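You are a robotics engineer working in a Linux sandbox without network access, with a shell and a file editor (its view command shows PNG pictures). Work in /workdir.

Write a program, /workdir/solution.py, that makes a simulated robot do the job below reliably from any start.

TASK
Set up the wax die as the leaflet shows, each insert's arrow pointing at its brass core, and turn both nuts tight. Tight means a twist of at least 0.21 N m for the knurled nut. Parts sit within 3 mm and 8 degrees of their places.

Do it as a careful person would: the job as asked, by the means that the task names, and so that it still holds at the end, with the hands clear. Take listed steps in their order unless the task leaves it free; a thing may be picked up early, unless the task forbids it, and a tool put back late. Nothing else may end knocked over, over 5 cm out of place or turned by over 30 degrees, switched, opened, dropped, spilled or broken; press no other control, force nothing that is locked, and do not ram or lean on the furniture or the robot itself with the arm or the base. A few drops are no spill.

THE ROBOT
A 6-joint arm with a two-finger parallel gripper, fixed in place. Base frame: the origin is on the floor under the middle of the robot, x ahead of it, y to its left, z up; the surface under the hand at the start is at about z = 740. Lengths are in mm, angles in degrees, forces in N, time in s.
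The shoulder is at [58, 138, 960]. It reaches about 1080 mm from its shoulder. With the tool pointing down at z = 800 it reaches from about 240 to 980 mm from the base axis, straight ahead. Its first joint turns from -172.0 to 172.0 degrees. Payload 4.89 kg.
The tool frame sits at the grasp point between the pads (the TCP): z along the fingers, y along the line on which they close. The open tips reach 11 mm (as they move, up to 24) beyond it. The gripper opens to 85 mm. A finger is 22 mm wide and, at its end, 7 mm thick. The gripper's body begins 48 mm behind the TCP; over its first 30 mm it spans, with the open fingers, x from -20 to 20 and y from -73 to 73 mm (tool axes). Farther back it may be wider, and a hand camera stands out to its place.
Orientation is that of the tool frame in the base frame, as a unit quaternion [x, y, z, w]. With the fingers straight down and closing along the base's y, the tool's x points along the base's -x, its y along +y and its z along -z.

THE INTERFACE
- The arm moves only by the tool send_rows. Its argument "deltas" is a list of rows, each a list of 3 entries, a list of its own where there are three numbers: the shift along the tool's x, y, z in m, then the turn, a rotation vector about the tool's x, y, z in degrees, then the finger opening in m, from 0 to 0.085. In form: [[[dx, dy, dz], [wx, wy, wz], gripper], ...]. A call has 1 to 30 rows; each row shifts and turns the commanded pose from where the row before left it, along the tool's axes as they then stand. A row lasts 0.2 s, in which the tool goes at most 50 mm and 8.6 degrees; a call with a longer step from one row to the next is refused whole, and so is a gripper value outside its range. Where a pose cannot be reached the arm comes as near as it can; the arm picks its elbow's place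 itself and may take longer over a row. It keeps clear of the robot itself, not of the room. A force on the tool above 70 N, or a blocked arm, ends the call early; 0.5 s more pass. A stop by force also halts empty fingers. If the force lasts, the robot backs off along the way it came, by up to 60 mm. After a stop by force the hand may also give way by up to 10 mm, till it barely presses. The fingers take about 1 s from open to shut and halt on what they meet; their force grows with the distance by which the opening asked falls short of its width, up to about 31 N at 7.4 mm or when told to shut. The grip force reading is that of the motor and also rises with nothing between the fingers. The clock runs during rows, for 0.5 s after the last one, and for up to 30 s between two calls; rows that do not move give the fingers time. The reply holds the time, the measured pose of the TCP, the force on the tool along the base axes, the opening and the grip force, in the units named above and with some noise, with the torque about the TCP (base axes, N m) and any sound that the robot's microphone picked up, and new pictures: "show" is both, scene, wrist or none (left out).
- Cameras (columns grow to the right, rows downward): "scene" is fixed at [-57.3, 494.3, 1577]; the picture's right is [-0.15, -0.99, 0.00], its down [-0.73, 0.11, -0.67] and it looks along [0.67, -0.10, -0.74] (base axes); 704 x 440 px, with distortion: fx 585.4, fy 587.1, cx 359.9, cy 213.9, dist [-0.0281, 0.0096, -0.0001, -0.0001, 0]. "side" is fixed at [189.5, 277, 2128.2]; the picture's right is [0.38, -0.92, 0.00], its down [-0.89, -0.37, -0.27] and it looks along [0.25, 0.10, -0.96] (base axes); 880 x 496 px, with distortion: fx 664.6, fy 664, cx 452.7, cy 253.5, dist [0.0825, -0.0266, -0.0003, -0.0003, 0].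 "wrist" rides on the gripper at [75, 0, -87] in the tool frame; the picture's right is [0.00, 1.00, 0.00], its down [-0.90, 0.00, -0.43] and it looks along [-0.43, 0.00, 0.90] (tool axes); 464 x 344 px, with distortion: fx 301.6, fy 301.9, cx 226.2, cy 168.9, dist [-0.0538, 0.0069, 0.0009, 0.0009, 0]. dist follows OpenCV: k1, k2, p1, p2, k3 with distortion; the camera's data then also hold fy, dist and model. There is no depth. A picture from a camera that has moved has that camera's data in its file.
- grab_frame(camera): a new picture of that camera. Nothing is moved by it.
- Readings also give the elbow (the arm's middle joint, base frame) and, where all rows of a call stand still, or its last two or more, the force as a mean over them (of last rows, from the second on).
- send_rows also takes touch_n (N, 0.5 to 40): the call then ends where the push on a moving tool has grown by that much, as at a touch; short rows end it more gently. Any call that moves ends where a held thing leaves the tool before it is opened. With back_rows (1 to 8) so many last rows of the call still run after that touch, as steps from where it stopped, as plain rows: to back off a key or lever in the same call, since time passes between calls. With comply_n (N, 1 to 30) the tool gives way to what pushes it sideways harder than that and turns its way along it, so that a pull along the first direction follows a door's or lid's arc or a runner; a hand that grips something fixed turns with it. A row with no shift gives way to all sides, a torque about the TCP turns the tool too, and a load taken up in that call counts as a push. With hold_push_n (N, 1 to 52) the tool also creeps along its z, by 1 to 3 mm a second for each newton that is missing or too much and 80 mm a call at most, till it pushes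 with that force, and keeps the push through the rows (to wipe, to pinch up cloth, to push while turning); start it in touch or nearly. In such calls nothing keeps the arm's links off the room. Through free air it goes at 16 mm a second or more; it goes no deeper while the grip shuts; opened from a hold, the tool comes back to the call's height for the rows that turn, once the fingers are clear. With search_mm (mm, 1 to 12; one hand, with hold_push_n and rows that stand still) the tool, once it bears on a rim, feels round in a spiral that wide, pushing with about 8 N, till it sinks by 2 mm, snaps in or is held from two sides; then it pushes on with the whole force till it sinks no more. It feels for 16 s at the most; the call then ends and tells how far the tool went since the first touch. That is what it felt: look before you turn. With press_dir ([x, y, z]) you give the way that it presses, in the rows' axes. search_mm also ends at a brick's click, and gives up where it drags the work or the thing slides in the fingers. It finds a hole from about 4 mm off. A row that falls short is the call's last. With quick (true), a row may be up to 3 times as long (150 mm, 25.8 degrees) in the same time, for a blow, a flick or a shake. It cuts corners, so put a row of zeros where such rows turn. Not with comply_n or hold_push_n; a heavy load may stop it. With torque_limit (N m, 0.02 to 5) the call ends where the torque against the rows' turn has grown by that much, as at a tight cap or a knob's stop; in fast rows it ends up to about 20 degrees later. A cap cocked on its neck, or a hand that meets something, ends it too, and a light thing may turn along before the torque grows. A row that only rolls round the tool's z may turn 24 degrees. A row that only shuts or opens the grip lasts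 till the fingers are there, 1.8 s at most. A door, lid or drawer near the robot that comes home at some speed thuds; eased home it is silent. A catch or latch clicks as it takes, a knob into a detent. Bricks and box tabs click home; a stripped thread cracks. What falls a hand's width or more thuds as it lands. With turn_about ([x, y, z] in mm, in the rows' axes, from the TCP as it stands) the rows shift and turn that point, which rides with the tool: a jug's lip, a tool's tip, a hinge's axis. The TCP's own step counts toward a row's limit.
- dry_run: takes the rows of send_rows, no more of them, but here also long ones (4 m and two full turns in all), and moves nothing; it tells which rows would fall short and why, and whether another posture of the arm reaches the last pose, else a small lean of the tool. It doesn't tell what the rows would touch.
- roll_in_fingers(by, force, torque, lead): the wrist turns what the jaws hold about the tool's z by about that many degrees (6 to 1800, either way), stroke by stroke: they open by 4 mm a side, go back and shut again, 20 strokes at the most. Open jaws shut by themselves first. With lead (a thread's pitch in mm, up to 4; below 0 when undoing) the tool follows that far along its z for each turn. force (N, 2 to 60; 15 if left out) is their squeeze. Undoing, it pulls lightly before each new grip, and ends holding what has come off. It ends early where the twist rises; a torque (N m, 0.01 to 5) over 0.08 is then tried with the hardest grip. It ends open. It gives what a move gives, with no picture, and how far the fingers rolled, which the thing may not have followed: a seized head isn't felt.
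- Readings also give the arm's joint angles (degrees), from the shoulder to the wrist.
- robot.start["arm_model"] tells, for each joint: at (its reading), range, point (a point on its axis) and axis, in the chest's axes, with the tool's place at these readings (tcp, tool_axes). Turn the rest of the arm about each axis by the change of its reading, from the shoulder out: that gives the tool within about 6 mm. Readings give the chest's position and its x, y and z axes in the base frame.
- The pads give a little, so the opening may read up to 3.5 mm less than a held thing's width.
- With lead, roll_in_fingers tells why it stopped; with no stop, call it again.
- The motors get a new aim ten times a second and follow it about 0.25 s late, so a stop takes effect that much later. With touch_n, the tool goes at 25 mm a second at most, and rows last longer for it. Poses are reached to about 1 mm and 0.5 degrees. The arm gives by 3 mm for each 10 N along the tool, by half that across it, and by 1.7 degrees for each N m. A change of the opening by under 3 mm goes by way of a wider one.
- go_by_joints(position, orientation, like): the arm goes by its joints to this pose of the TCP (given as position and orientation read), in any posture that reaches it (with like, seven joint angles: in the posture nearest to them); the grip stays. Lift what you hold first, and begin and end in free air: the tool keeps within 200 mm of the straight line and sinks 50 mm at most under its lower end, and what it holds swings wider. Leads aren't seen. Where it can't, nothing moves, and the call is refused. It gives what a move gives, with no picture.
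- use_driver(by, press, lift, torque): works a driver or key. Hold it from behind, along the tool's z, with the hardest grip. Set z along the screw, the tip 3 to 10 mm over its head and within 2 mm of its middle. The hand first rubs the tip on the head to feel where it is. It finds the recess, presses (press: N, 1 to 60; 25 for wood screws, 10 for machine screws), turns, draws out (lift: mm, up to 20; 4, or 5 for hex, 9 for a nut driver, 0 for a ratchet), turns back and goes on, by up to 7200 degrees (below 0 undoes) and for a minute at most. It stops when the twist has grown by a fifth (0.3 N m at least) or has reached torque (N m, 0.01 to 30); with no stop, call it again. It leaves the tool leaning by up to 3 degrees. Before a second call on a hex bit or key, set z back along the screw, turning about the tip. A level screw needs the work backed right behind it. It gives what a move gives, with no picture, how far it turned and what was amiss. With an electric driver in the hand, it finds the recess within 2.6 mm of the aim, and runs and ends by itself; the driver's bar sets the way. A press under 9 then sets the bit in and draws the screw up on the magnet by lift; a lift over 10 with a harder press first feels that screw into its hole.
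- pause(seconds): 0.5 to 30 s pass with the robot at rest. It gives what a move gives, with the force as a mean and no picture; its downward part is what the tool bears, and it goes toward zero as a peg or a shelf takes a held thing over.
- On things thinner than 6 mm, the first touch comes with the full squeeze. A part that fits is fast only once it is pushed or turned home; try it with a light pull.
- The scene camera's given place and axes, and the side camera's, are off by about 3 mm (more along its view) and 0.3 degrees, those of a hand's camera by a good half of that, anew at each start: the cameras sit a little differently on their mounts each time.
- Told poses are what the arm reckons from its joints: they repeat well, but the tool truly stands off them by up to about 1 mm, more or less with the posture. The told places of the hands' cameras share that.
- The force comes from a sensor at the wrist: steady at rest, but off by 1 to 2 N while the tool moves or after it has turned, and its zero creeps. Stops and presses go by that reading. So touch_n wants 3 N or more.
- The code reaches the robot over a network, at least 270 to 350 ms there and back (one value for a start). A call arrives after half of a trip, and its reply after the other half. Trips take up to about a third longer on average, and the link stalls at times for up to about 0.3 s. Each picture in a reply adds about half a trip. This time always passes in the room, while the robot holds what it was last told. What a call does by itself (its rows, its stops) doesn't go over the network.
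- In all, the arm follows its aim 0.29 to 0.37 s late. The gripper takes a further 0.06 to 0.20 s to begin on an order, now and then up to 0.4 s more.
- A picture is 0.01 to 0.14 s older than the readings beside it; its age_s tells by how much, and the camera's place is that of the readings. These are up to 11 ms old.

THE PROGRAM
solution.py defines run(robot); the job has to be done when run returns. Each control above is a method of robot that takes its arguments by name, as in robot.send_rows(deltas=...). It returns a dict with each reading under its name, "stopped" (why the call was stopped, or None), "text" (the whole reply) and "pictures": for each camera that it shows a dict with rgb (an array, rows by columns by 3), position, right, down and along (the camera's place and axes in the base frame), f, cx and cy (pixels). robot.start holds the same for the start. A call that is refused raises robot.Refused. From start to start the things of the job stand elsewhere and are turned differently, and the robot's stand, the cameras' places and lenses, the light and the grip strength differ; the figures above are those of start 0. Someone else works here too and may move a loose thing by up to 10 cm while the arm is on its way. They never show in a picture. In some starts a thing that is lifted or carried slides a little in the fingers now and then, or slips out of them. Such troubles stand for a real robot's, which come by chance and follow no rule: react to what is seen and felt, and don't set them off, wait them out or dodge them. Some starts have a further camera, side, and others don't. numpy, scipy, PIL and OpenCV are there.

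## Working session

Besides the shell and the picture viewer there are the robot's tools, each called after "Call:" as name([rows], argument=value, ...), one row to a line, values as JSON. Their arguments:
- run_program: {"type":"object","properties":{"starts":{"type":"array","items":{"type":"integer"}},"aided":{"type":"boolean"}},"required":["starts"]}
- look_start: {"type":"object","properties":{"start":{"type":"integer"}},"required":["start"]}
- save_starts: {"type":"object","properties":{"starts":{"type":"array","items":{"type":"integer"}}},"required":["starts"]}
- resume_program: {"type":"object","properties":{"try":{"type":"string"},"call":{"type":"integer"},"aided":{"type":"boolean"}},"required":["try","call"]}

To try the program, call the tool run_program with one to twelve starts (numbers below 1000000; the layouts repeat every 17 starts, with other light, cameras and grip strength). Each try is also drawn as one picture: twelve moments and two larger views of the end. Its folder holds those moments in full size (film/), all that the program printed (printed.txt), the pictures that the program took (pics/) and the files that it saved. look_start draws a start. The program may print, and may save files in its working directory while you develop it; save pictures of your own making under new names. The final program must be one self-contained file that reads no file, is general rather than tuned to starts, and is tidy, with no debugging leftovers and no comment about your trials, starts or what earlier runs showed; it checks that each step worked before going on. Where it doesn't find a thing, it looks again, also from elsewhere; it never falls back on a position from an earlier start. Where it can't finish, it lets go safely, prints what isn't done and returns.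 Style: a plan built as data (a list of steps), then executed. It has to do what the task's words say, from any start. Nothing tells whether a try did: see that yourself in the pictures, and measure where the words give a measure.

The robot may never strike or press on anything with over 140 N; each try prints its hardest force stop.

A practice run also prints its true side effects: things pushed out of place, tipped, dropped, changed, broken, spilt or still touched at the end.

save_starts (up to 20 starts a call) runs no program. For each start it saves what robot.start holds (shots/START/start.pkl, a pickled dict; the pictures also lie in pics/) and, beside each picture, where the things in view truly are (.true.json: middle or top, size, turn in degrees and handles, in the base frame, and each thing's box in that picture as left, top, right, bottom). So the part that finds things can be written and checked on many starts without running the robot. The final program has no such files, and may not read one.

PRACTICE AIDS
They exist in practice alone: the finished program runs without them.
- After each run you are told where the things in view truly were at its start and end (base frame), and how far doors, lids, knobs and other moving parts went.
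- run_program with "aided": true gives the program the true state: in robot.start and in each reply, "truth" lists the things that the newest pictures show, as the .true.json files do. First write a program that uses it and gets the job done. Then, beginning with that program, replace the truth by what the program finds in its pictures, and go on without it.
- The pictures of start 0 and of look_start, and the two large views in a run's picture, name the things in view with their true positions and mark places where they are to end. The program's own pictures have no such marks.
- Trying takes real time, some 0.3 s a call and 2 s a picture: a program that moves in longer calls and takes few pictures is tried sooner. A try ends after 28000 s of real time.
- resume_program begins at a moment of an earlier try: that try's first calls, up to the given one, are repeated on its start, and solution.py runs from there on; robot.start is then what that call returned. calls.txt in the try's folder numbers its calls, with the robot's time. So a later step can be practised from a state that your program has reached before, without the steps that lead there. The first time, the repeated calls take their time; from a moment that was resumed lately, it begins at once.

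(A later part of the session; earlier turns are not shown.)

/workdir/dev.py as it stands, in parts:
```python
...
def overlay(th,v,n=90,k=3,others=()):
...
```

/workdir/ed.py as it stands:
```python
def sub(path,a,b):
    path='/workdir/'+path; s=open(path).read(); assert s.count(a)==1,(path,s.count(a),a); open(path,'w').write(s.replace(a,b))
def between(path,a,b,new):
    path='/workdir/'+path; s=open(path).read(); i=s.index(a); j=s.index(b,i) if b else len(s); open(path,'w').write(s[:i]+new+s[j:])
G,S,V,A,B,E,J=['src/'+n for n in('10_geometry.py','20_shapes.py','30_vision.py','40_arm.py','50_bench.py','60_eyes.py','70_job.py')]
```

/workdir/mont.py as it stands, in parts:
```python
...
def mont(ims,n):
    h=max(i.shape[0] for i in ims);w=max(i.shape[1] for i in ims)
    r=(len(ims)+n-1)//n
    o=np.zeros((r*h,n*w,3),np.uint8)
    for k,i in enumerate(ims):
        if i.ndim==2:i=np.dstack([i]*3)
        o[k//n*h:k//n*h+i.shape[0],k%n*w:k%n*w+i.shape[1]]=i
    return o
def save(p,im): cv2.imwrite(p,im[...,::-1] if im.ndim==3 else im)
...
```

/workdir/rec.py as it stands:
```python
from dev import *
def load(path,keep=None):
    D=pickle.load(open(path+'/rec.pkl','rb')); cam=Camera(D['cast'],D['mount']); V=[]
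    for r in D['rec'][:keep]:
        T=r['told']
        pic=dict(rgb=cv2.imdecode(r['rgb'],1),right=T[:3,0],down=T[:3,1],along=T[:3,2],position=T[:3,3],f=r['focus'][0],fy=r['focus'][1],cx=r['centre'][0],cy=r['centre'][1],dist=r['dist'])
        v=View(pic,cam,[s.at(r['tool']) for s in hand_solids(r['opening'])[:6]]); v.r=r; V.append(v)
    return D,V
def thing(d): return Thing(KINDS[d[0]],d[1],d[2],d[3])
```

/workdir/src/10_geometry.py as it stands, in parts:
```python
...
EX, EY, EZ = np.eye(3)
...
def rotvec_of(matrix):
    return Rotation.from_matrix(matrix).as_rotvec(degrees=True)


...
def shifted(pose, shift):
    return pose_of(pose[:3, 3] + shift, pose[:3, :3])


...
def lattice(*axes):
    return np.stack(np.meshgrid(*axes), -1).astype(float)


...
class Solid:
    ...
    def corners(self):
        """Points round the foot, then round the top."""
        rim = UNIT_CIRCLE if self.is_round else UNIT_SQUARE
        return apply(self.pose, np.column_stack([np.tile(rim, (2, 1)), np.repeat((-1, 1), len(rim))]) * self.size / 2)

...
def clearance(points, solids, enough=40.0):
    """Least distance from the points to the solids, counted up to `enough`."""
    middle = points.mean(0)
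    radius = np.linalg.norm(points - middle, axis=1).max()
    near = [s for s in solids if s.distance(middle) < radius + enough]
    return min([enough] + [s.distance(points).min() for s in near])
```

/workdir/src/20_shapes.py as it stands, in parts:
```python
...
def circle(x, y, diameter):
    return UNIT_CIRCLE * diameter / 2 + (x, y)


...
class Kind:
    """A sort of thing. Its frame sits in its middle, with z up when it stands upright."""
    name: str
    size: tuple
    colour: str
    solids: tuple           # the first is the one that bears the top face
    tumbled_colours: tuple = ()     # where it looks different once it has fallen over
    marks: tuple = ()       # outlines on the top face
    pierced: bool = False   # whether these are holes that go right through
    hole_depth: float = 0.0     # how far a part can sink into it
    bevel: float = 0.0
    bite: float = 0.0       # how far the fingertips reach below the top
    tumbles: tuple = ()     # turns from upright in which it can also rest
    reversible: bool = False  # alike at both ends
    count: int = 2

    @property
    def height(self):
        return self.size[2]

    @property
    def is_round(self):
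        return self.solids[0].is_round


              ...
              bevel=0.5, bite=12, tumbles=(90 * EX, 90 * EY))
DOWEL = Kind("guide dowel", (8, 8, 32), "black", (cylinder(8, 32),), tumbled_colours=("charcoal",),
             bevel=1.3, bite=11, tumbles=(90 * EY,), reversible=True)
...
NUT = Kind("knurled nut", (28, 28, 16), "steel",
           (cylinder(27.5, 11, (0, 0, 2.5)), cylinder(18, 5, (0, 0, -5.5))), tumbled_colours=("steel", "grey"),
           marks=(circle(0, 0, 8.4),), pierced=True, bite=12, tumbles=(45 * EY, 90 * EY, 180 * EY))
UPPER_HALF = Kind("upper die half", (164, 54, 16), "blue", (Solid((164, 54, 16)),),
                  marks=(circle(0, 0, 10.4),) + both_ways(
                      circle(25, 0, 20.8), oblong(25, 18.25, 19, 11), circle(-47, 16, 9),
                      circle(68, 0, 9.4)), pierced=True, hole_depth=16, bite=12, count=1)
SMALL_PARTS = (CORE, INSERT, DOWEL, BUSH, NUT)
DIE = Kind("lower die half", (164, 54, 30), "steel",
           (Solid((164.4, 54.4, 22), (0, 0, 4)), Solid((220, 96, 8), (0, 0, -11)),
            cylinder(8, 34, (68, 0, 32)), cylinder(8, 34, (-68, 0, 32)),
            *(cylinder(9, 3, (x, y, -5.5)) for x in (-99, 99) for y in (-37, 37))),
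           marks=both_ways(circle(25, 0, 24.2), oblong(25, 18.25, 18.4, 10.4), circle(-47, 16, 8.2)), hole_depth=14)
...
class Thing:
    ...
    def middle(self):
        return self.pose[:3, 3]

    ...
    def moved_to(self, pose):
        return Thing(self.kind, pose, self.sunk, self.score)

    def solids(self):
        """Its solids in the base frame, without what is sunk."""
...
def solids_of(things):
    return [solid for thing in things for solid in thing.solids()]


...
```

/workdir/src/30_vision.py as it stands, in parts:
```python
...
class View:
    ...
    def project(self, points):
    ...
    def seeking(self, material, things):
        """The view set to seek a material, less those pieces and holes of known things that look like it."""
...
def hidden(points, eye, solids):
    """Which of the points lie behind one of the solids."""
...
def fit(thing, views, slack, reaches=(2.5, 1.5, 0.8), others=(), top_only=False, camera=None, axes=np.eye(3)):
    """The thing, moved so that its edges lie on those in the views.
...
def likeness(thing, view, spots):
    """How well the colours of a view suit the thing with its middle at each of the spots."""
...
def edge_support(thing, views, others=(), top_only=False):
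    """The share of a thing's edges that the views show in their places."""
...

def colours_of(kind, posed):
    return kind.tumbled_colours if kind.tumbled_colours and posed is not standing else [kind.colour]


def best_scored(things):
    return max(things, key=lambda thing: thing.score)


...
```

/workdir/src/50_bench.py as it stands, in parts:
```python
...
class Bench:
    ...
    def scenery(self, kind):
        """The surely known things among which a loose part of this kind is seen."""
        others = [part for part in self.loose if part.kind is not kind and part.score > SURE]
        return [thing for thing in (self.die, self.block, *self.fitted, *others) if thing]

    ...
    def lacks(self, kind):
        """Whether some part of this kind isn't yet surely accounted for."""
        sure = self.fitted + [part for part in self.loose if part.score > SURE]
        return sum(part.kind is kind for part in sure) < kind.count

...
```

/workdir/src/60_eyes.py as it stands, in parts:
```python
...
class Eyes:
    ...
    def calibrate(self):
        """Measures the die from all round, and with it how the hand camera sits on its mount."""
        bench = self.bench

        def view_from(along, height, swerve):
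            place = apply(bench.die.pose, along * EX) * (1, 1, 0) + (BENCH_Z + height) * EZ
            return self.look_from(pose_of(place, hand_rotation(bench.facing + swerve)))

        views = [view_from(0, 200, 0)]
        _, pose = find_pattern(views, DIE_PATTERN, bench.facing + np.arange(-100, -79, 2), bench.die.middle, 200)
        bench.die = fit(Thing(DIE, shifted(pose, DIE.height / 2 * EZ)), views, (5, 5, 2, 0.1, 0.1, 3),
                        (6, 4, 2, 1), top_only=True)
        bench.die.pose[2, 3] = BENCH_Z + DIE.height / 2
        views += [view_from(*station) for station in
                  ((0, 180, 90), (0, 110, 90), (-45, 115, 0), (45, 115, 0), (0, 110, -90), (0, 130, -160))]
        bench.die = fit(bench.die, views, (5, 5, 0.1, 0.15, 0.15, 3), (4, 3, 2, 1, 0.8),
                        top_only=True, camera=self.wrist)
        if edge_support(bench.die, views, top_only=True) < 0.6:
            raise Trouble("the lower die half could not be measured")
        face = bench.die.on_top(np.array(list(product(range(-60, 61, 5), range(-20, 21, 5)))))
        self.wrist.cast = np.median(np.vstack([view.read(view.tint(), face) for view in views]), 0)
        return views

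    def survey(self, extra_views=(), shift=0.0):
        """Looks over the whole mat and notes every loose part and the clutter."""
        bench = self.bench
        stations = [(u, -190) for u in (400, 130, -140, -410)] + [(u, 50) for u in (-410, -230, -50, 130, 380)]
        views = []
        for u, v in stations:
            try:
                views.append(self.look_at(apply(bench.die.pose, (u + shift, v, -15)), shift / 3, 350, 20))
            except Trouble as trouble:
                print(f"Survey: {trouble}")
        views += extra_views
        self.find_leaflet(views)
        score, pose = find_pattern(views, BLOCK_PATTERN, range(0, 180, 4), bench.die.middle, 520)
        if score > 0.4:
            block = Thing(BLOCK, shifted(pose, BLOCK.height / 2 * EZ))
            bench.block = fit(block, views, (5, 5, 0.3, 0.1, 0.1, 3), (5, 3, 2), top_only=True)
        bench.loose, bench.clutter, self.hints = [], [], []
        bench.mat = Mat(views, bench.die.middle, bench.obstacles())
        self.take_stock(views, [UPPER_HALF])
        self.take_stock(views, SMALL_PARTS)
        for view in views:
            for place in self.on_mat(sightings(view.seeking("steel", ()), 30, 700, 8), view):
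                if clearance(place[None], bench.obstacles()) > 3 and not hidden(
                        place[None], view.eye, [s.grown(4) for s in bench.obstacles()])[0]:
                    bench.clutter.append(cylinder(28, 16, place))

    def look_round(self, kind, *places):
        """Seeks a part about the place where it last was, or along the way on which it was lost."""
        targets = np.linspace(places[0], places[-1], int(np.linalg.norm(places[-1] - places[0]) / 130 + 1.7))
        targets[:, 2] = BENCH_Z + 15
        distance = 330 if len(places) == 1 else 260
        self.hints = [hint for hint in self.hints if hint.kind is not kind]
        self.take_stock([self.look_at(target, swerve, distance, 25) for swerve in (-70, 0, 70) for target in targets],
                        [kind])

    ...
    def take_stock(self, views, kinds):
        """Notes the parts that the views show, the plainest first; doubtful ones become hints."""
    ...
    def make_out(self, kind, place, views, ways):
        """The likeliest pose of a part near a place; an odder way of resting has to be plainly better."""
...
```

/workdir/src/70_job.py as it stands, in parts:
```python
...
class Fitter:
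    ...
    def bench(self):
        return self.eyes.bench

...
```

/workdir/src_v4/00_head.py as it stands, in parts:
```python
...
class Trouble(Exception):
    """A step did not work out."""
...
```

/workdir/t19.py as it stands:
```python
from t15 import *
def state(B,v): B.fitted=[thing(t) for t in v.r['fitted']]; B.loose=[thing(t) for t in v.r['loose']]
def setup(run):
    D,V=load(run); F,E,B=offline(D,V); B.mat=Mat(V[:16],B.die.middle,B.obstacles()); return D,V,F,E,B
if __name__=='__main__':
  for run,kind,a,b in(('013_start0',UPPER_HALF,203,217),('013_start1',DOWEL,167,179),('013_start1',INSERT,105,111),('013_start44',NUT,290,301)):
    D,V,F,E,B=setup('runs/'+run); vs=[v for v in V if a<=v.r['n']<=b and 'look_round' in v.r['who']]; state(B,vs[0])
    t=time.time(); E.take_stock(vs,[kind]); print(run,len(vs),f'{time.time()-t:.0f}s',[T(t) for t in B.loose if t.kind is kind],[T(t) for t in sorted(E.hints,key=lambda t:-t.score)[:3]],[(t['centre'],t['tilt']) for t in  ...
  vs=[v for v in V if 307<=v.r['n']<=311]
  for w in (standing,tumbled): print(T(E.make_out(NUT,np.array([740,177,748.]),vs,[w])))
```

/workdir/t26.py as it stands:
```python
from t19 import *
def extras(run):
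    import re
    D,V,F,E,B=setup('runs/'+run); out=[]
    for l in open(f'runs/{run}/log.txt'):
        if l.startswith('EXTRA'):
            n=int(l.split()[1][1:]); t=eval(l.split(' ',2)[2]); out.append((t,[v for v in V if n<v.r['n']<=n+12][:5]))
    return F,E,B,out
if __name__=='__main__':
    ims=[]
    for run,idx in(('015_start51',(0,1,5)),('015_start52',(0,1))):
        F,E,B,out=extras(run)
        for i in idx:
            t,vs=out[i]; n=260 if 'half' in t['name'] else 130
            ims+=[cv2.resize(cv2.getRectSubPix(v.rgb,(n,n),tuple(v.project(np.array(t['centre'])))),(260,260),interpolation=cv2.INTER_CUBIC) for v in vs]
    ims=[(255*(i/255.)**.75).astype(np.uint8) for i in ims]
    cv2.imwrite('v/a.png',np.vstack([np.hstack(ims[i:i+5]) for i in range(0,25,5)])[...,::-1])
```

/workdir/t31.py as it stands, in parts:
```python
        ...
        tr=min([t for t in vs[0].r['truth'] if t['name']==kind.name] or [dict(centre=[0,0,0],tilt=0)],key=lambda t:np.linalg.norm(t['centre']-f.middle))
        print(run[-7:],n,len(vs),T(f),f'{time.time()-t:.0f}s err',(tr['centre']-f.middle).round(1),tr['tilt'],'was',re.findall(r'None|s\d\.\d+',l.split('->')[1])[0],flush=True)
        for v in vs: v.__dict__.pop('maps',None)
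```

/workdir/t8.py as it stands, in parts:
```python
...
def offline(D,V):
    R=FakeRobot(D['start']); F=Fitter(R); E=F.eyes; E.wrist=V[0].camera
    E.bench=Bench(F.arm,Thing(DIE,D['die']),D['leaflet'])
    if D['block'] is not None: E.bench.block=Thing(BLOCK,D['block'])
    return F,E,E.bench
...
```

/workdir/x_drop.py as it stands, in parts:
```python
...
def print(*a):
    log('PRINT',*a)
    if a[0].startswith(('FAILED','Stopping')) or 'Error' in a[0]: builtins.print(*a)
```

View /workdir/v/a.png

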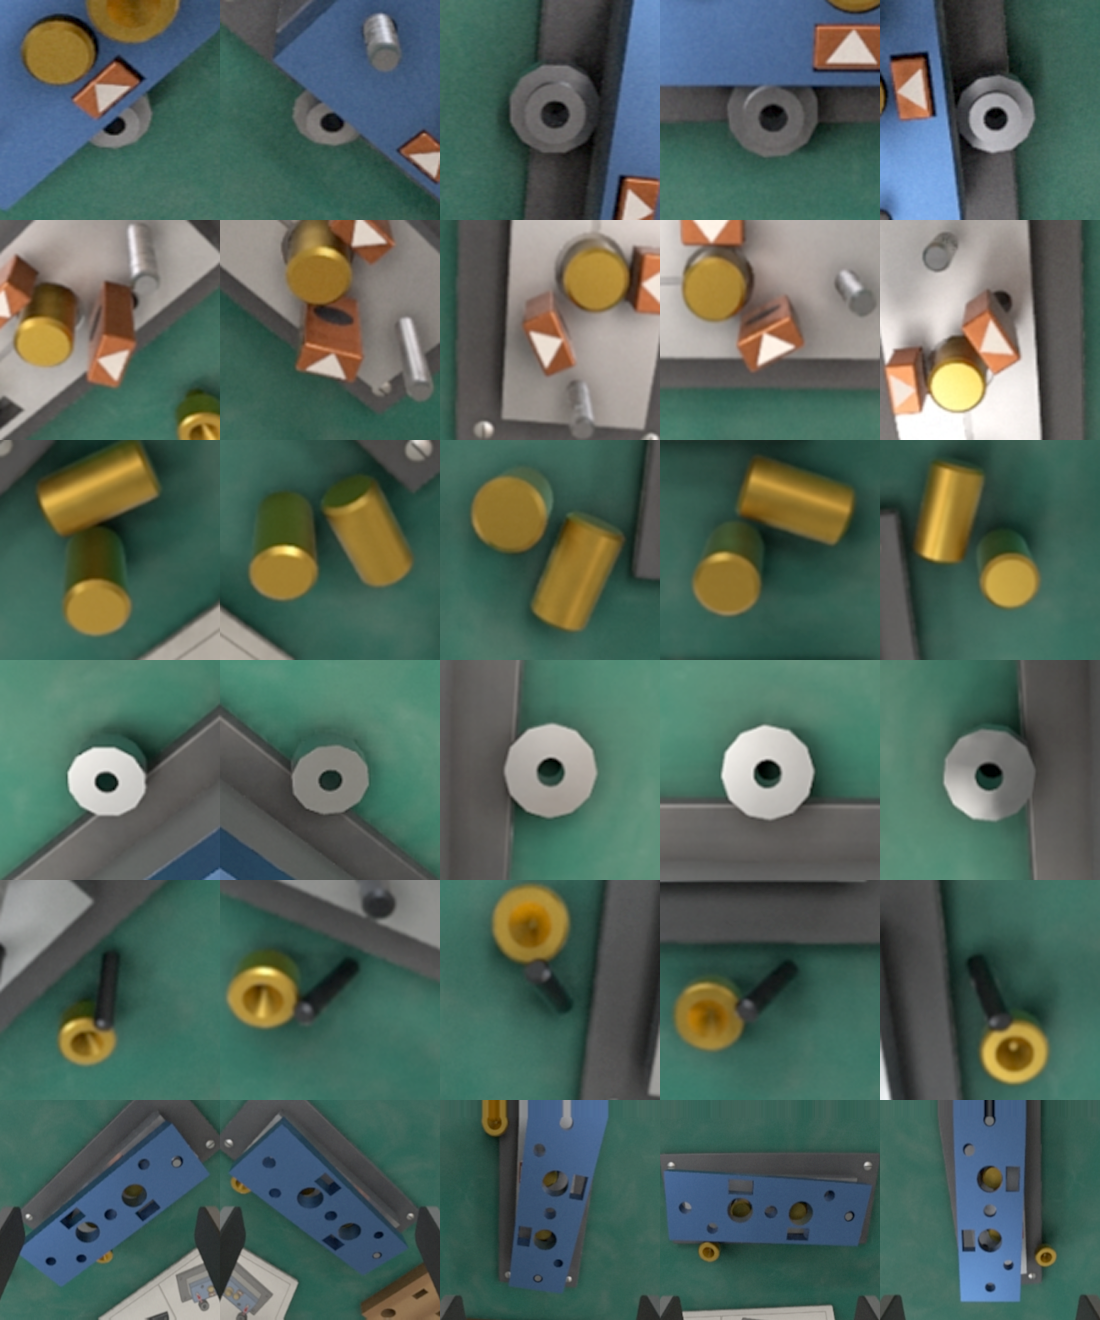

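```bash
cd /workdir && grep -v '^    ' runs/018_start62/log.txt | head -12 | cut -c1-420; grep -h CALIB runs/018_*/log.txt runs/017*/log.txt | cut -c1-200; sed -n 2,16p runs/018_start62/log.txt | cut -c1-160
```

```text
STEP measure the die and find the parts #None cpu 1
CALIB half[654.1 352.2 755. ] t0.1 y-45.3 s0.00 [-1.19 -1.76  1.01 -0.47  0.11 -0.05] [ 0.01 -0.02] 0.62
SURVEY 63s half[696.6 124.1 748.2] t0.1 y25.5 s0.92; nut[894.5 137.9 748.4] t0.0 y-0.0 s0.85; dowel[561.7 716.5 756.1] t0.0 y-0.0 s0.84; insert[473.4 519.6 761.6] t0.0 y-132.2 s0.84; nut[792.   58.3 748.2] t0.0 y-0.0 s0.82; core[511.5 557.7 763.6] t0.0 y0.0 s0.77; dowel[717.4 265.  764.9] t0.0 y0.0 s0.68; core[652.6 476.1 756.5] t0.1 y0.0 s0.54; bush[711.1 386.6 750.7] t0.0 y-0.0 s0.45 hints nut[371.1 772.7 747.8] t0
RESULT ok measure the die and find the parts
STEP fit the first ring core #32 cpu 70
 inspect #42 core[511.5 557.7 763.6] t0.0 y0.0 s0.77 -> core[512.5 563.3 758.4] t1.9 y-21.4 s0.48 TRUE-est [-2.5  0.7  4.6] t0 y-43.0
 pick yaw/lean -0.0 [ 1. -0.  0.] w20 o32 gap23.6 cost4.2 
DROP #51 ring core at die [-81.  11.] [(array([-113.,   69.,  -20.]), 90), (array([-93.,  89., -13.]), 0)]
PRINT Trying again: dev drop
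 let go: foot in die [-24.64  -0.65  31.35]
ROUND #71 ring core [513. 563. 758.] core[652.6 476.1 756.5] t0.1 y0.0 s0.54 TRUE [([624.0, 481.0, 750.0], 90), ([652.0, 481.0, 757.0], 0)]
 seated None TRUE-est [ 15.5 111.  -16. ] t0 y-43.0
CALIB half[760.3 321.9 755. ] t0.1 y-45.0 s0.00 [ 0.42 -0.54 -2.24  0.14  0.17  0.17] [-0.01 -0.  ] 0.95
CALIB half[724.4 358.2 755. ] t0.1 y-45.0 s0.00 [-3.05 -0.75  3.7  -0.13  0.06  0.2 ] [ 0.03 -0.01] 0.69
CALIB half[795.4 357.7 755. ] t0.1 y-45.1 s0.00 [-0.66 -0.63  0.47 -0.06 -0.06  0.1 ] [ 0.04 -0.03] 0.96
CALIB half[654.1 352.2 755. ] t0.1 y-45.3 s0.00 [-1.19 -1.76  1.01 -0.47  0.11 -0.05] [ 0.01 -0.02] 0.62
CALIB half[619.  392.9 755. ] t0.1 y-45.1 s0.00 [ 2.14 -0.92 -0.4  -0.    0.    0.01] [ 0.06 -0.08] 0.95
CALIB half[725.  427.4 755. ] t0.1 y-45.1 s0.00 [ 1.92 -0.6  -2.1  -0.09 -0.09  0.  ] [ 0.03 -0.05] 0.96
CALIB half[548.  392.3 755. ] t0.0 y-44.9 s0.00 [-1.08  0.07 -3.3   0.08 -0.04 -0.12] [-0.02 -0.01] 0.95
CALIB half[759.7 463.4 755. ] t0.1 y-44.9 s0.00 [ 0.54  2.16 -3.64 -0.04  0.04  0.02] [-0.01 -0.01] 0.96
CALIB half[618.6 463.5 755. ] t0.0 y-45.1 s0.00 [-1.   -1.11  2.29 -0.03  0.02  0.28] [-0.02  0.  ] 0.97
CALIB half[760.  392.8 755. ] t0.1 y-45.0 s0.00 [-0.57 -1.53  0.73 -0.18  0.05 -0.05] [ 0.01 -0.01] 0.96
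CALIB half[618.9 392.2 755. ] t0.0 y-45.0 s0.00 [ 0.95 -0.15  4.8   0.11  0.08 -0.14] [ 0.03 -0.03] 0.96
     . #1 t7.8 send {} [651.7, 356.3, 939.5] F [2.36, -0.03, 1.17] M [0.09, 0.36, -0.04] o 85.1 0.1 
     . #3 t12.9 send {} [653.1, 352.1, 920.6] F [5.26, -1.11, 2.17] M [0.26, 0.72, -0.11] o 85.1 0.1 
     . #5 t15.7 send {} [653.0, 352.1, 849.8] F [5.48, -0.48, 2.49] M [0.16, 0.74, -0.1] o 85.1 0.0 
     . #7 t20.4 send {} [621.2, 383.6, 855.1] F [2.54, -0.63, 1.03] M [0.16, 0.32, -0.04] o 85.1 0.1 
     . #9 t23.2 send {} [685.0, 320.0, 854.6] F [2.45, -0.33, 1.13] M [0.06, 0.33, -0.04] o 85.1 0.0 
     . #11 t28.0 send {} [652.6, 352.0, 850.2] F [-1.78, 0.12, -0.24] M [-0.04, -0.27, 0.03] o 85.1 0.0 
     . #13 t32.3 send {} [653.0, 351.9, 869.7] F [-4.13, 0.82, -1.41] M [-0.2, -0.64, 0.09] o 85.1 0.0 
CALIB half[654.1 352.2 755. ] t0.1 y-45.3 s0.00 [-1.19 -1.76  1.01 -0.47  0.11 -0.05] [ 0.01 -0.02] 0.62
     . #15 t39.9 send {} [767.7, -95.9, 980.1] F [1.91, -0.28, 1.33] M [0.03, 0.23, -0.05] o 85.1 0.0 
     . #17 t43.5 send {} [577.4, 95.7, 982.6] F [1.9, -0.14, 1.04] M [0.09, 0.31, -0.06] o 85.1 0.0 
     . #19 t47.1 send {} [389.0, 288.2, 980.1] F [1.89, -0.06, 1.45] M [0.16, 0.3, -0.05] o 85.1 0.0 
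     . #21 t51.0 send {} [198.1, 479.7, 980.3] F [1.97, 0.08, 1.23] M [0.11, 0.34, -0.05] o 85.1 0.0 
     . #23 t54.6 send {} [368.9, 648.3, 980.9] F [2.39, 0.06, 1.38] M [0.11, 0.3, -0.05] o 85.1 0.2 
     . #25 t57.8 send {} [494.8, 520.4, 980.8] F [2.31, -0.77, 1.15] M [0.02, 0.33, -0.06] o 85.1 0.0 
     . #27 t61.3 send {} [622.5, 393.2, 981.1] F [2.17, -0.56, 1.28] M [0.06, 0.3, -0.05] o 85.1 0.0 
```

```bash
cd /workdir && grep -H CALIB runs/01[0-6]*/log.txt | awk '{print $NF}' | tr '\n' ' '; cat > t33.py <<'E'
from rec import *
ims=[]
for run in ('018_start62','018_start60','018_start63'):
    D,V=load('runs/'+run,7); die=Thing(DIE,D['die']); p=D['start']['pictures']['wrist']
    print({k:v for k,v in p.items() if k!='rgb'})
    print(run,[round(edge_support(die,[v],top_only=True),2) for v in V])
    print([ (inv(v.r['tool'])@v.told)[:3,3].round(1).tolist() for v in V[:2]],[rotvec_of((inv(v.r['tool'])@v.told)[:3,:3]).round(1).tolist() for v in V[:3]])
    if '62' in run: ims+=[overlay(die,v,340,1) for v in V]
save('v/a.png',mont(ims,4))
E
python3 t33.py
```

```text
0.97 0.95 0.95 0.96 0.96 0.96 0.96 0.96 0.96 0.94 0.96 0.96 0.94 0.97 0.97 0.96 0.95 0.96 0.97 0.96 0.96 0.95 0.95 0.96 0.96 0.97 0.96 0.96 0.96 0.97 0.96 0.96 0.96 0.97 0.96 0.96 0.96 {'position': array([ 451. ,  191.1, 1189.3]), 'right': array([ 0.,  1., -0.]), 'down': array([ 0.9 , -0.  ,  0.43]), 'along': array([ 0.43, -0.  , -0.9 ]), 'f': 301.6, 'cx': 226.2, 'cy': 168.9, 'fy': 301.9, 'dist': array([-0.05,  0.01,  0.  ,  0.  ,  0.  ]), 'model': 'radial', 'age_s': 0.033}
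018_start62 [np.float64(0.98), np.float64(0.35), np.float64(0.33), np.float64(0.95), np.float64(0.97), np.float64(0.49), np.float64(0.23)]
[[75.5, -1.5, -87.4], [75.5, -1.5, -87.4]] [[-20.0, -20.0, 88.6], [-19.8, -20.0, 88.5], [-19.8, -20.0, 88.5]]
{'position': array([ 225.4,  502.5, 1193.8]), 'right': array([ 0.,  1., -0.]), 'down': array([0.9 , 0.  , 0.43]), 'along': array([ 0.43, -0.  , -0.9 ]), 'f': 301.6, 'cx': 226.2, 'cy': 168.9, 'fy': 301.9, 'dist': array([-0.05,  0.01,  0.  ,  0.  ,  0.  ]), 'model': 'radial', 'age_s': 0.048}
018_start60 [np.float64(0.96), np.float64(0.5), np.float64(0.54), np.float64(0.98), np.float64(0.97), np.float64(0.32), np.float64(0.58)]
[[74.7, 1.0, -87.7], [74.7, 1.0, -87.7]] [[-19.9, -20.1, 88.4], [-20.0, -19.9, 88.5], [-20.0, -20.0, 88.5]]
{'position': array([  72.4,  620.5, 1106.6]), 'right': array([0., 1., 0.]), 'down': array([ 0.9 , -0.  ,  0.43]), 'along': array([ 0.43,  0.  , -0.9 ]), 'f': 301.6, 'cx': 226.2, 'cy': 168.9, 'fy': 301.9, 'dist': array([-0.05,  0.01,  0.  ,  0.  ,  0.  ]), 'model': 'radial', 'age_s': 0.015}
018_start63 [np.float64(0.96), np.float64(0.96), np.float64(0.96), np.float64(0.97), np.float64(0.98), np.float64(0.94), np.float64(0.92)]
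[[75.4, -1.4, -87.8], [75.4, -1.4, -87.8]] [[-20.1, -20.1, 88.4], [-19.8, -20.1, 88.4], [-19.9, -20.1, 88.4]]
```

View /workdir/v/a.png

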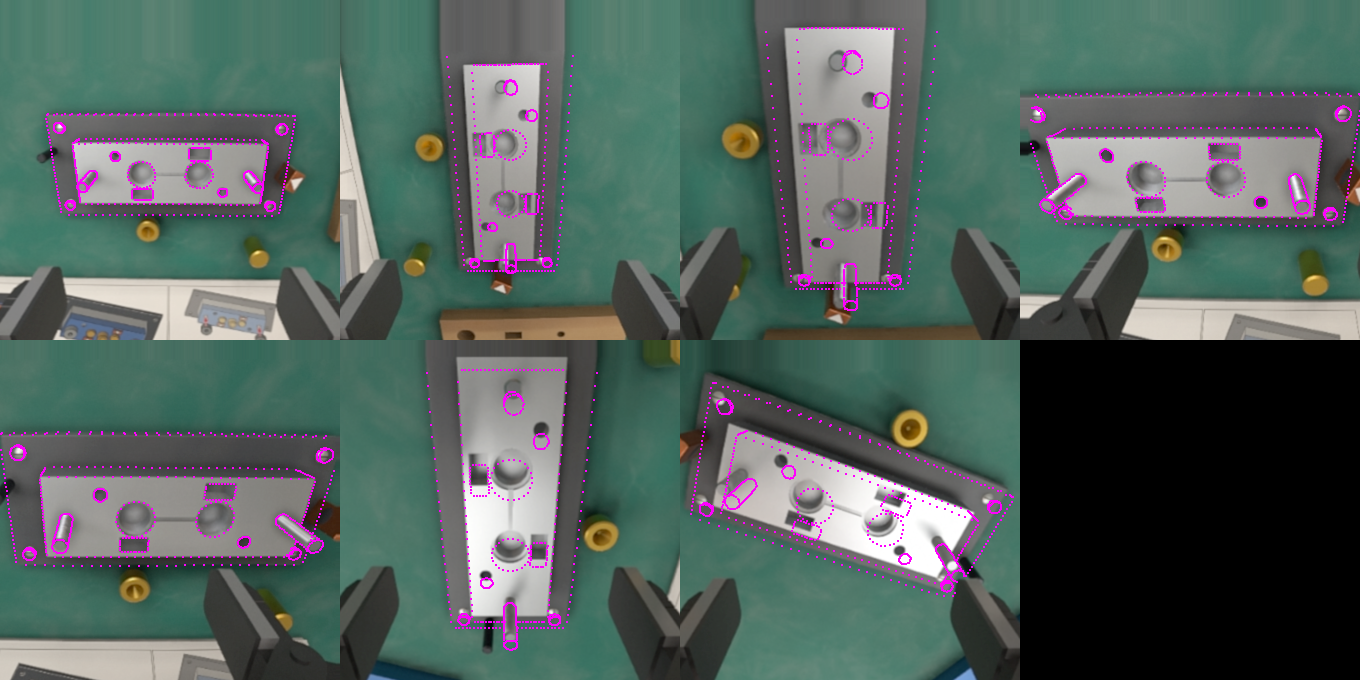

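```bash
cd /workdir && cat > e27.py <<'E'
from ed import *
between(E,'''        bench.die = fit(bench.die, views, (5, 5, 0.1, 0.15''','''        face = bench.die.on_top''','''        rough = bench.die
        for offset in sorted(lattice(range(-8, 9, 4), range(-8, 9, 4), 0).reshape(-1, 3), key=np.linalg.norm):
            self.wrist.mount = np.r_[offset @ views[0].told[:3, :3], 0, 0, 0]
            bench.die = fit(rough.moved_to(shifted(rough.pose, offset)), views, (5, 5, 0.1, 0.15, 0.15, 3),
                            (4, 3, 2, 1, 0.8), top_only=True, camera=self.wrist)
            if min(edge_support(bench.die, [view], top_only=True) for view in views) > 0.75:
                break
        else:
            raise Trouble("the lower die half could not be measured")
''')
E
python3 e27.py; cat > t33.py <<'E'
from t8 import *
for run in sys.argv[1:]:
    D,V=load(run,7); F,E,B=offline(D,V); it=iter(V); E.look_from=lambda h:next(it); E.wrist.mount=np.zeros(6); E.wrist.cast=None
    t=time.time(); E.calibrate(); s=[edge_support(B.die,[v],top_only=True) for v in V]
    print(run[5:],f'{time.time()-t:.0f}s',(B.die.middle-D['die'][:3,3]).round(1),E.wrist.mount,f'{min(s):.2f}')
E
python3 t33.py runs/018_* runs/017_* runs/016_*  > /tmp/o1 & python3 t33.py runs/013_* runs/014_*; wait; cat /tmp/o1
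```

```text
013_start0 1s [-0.  0. -0.] [ 0.33 -0.95  2.81 -0.16 -0.13  0.15] 0.90
013_start1 1s [ 0. -0.  0.] [ 0.39  1.58  0.6  -0.18  0.25  0.06] 0.95
013_start11 1s [ 0. -0. -0.] [-0.89  2.5   1.73 -0.02  0.14 -0.15] 0.95
013_start12 1s [ 0. -0.  0.] [-0.23 -0.17  1.39 -0.16  0.19 -0.17] 0.91
013_start13 1s [0. 0. 0.] [ 0.25  0.49  0.36  0.04  0.22 -0.05] 0.91
013_start14 1s [-0. -0. -0.] [-0.72 -1.42  2.59  0.07  0.27  0.05] 0.94
013_start2 1s [ 0.  0. -0.] [-0.23 -2.64  0.19 -0.2   0.09 -0.06] 0.95
013_start3 1s [-0. -0.  0.] [ 1.97  1.04 -3.04 -0.04  0.1   0.02] 0.94
013_start43 1s [ 0. -0. -0.] [ 0.84 -2.29 -2.46 -0.33 -0.01  0.26] 0.91
013_start44 1s [-0. -0.  0.] [ 0.7  -0.05 -1.6  -0.04  0.07 -0.09] 0.91
013_start45 1s [ 0. -0.  0.] [-1.43  1.52  0.4   0.01  0.21  0.07] 0.92
013_start6 1s [-0.  0.  0.] [ 0.39  0.22  1.35 -0.    0.37 -0.02] 0.94
014_start51 1s [0. 0. 0.] [ 0.57 -1.52  0.65 -0.06 -0.09  0.22] 0.93
014_start52 1s [-0.  0.  0.] [ 0.44 -0.61  0.39 -0.02  0.07 -0.06] 0.95
014_start53 1s [-0. -0. -0.] [-0.15  0.69  3.14 -0.05  0.1   0.32] 0.95
014_start54 1s [-0. -0.  0.] [-2.15 -1.53 -0.8  -0.17  0.08 -0.3 ] 0.93
014_start55 1s [0. 0. 0.] [ 1.66 -0.28  2.86 -0.13  0.06  0.  ] 0.93
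014_start56 1s [-0. -0.  0.] [-1.   -0.98  2.29  0.01  0.02  0.21] 0.95
014_start57 1s [ 0. -0.  0.] [-0.42 -1.62  0.73 -0.22  0.01 -0.07] 0.94
014_start58 1s [ 0. -0.  0.] [ 1.01 -0.59  4.81  0.03  0.08 -0.12] 0.94
018_start59 1s [-0. -0. -0.] [ 0.42 -0.54 -2.24  0.14  0.17  0.17] 0.90
018_start60 2s [ 0.6 -1.3  0. ] [-4.21 -1.02  3.66 -0.08 -0.02  0.2 ] 0.94
018_start61 1s [-0. -0. -0.] [-0.66 -0.63  0.47 -0.06 -0.06  0.1 ] 0.94
018_start62 4s [ 0.1  4.  -0. ] [ 1.97  1.13  2.17 -0.39  0.02 -0.06] 0.93
018_start63 1s [-0.  0. -0.] [ 2.14 -0.92 -0.4  -0.    0.    0.01] 0.92
018_start64 1s [ 0. -0.  0.] [ 1.92 -0.6  -2.1  -0.09 -0.09  0.  ] 0.92
018_start65 1s [ 0. -0.  0.] [-1.08  0.07 -3.3   0.08 -0.04 -0.12] 0.92
018_start66 1s [ 0. -0. -0.] [ 0.54  2.16 -3.64 -0.04  0.04  0.02] 0.94
017_start56 1s [-0.  0.  0.] [-1.   -1.11  2.3  -0.03  0.02  0.28] 0.95
017_start57 1s [ 0. -0. -0.] [-0.58 -1.53  0.73 -0.18  0.05 -0.05] 0.94
017_start58 1s [ 0. -0. -0.] [ 0.95 -0.15  4.8   0.11  0.08 -0.14] 0.94
016_start53 1s [0. 0. 0.] [-0.16  0.49  3.13 -0.07  0.1   0.28] 0.94
016_start54 1s [ 0. -0. -0.] [-1.93 -1.81 -0.74 -0.23  0.03 -0.16] 0.94
016_start55 1s [-0. -0.  0.] [ 1.76 -0.36  2.91 -0.15  0.05  0.03] 0.94
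```

```bash
cd /workdir && cat > e28.py <<'E'
from ed import *
sub(S,'''    tumbled_colours: tuple = ()     # where it looks different once it has fallen over
''','''    tumbled_colour: str = ""    # where it looks different once it has fallen over
''')
sub(S,'tumbled_colours=("charcoal",)','tumbled_colour="charcoal"')
sub(S,'tumbled_colours=("steel", "grey")','tumbled_colour="grey"')
sub(S,'''                      circle(68, 0, 9.4)), pierced=True, hole_depth=16, bite=12, count=1)''','''                      circle(68, 0, 9.4)), pierced=True, hole_depth=16, bite=12, tumbles=(180 * EY,), count=1)''')
between(V,'def colours_of(','def best_scored','''def colours_of(kind, posed):
    """The colours by which a part is sought that rests in one of these three ways."""
    tumbled_colour = kind.tumbled_colour or kind.colour
    return {standing: [kind.colour], tumbled: [tumbled_colour], askew: sorted({kind.colour, tumbled_colour})}[posed]


''')
sub(E,'''        self.hints = [hint for hint in self.hints if hint.kind is not kind]
''','')
sub(E,'''        self.take_stock(views, SMALL_PARTS)
''','''        self.take_stock(views, SMALL_PARTS)
        self.hints = [hint for hint in self.hints if bench.lacks(hint.kind)]
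''')
E
python3 e28.py; cat > t34.py <<'E'
from t26 import *
g=lambda m:np.dstack([np.uint8(np.clip(m,0,1)*255)]*3); ims=[]
for a in sys.argv[1:]:
    run,i=a.split(':'); F,E,B,out=extras(run); t,vs=out[int(i)]
    kind=KINDS[t['name']]; state(B,vs[0]); B.loose=[p for p in B.loose if p.kind is not kind]; c=np.array(t['centre'])
    f=E.make_out(kind,c,vs,(standing,tumbled,askew)); sc=B.scenery(kind); o=solids_of(sc); print(run,T(f),t['centre'],t['tilt'])
    for col in colours_of(kind,askew):
        fr=[v.seeking(col,sc) for v in vs]; rims=np.vstack([s.corners() for s in f.solids()])
        print('  ',col,'shown',np.round([1-hidden(rims,v.eye,o).mean() for v in fr],2),'edge',np.round([edge_support(f,[v],o) for v in fr],2),'col',np.round([likeness(f,v,f.middle[None])[0] for v in fr],2),round(clearance(rims,o),1))
        n=260 if kind is UPPER_HALF else 130
        ims+=[cv2.resize(cv2.getRectSubPix(g(v.sought*.7+.3*v.free),(n,n),tuple(v.project(c))),(180,180)) for v in fr]
save('v/a.png',mont(ims,5))
E
python3 t34.py 018_start60:0 018_start61:0 018_start64:0 018_start65:0
```

```text
018_start60 nut[783.9 357.8 755.5] t0 s0.22 [784.0, 357.0, 756.0] 180
   grey shown [0.46 0.53 1.   0.81 1.  ] edge [0.4  0.65 0.54 0.43 0.57] col [0.46 0.37 0.35 0.6  0.37] -0.5
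   steel shown [0.46 0.53 1.   0.81 1.  ] edge [0.4  0.69 0.5  0.8  0.45] col [0.38 0.31 0.29 0.26 0.53] -0.5
018_start61 insert[776.9 390.9 786.3] t180 s0.39 [774.0, 396.0, 786.0] 0
   copper shown [0.88 0.75 0.75 0.88 0.88] edge [0.49 0.63 0.71 0.66 0.66] col [0.56 0.68 0.38 0.55 0.4 ] -0.3
018_start64 nut[699.7 367.  748.9] t0 s0.82 [700.0, 368.0, 749.0] 9
   grey shown [1.   1.   0.99 0.99 0.99] edge [0.88 0.88 0.99 0.96 0.97] col [0.86 0.9  0.89 0.84 0.89] -1.2
   steel shown [1.   1.   0.99 0.99 0.99] edge [0.83 0.83 0.99 0.95 0.97] col [0.8  0.66 0.95 0.87 0.52] -1.2
018_start65 dowel[552.2 475.3 754.7] t31 s0.70 [552.0, 476.0, 755.0] 31
   black shown [1. 1. 1. 1. 1.] edge [0.92 0.94 0.77 0.84 0.91] col [0.72 0.65 0.57 0.64 0.72] 2.2
   charcoal shown [1. 1. 1. 1. 1.] edge [0.92 0.94 0.77 0.84 0.92] col [0.41 0.26 0.31 0.29 0.37] 2.2
```

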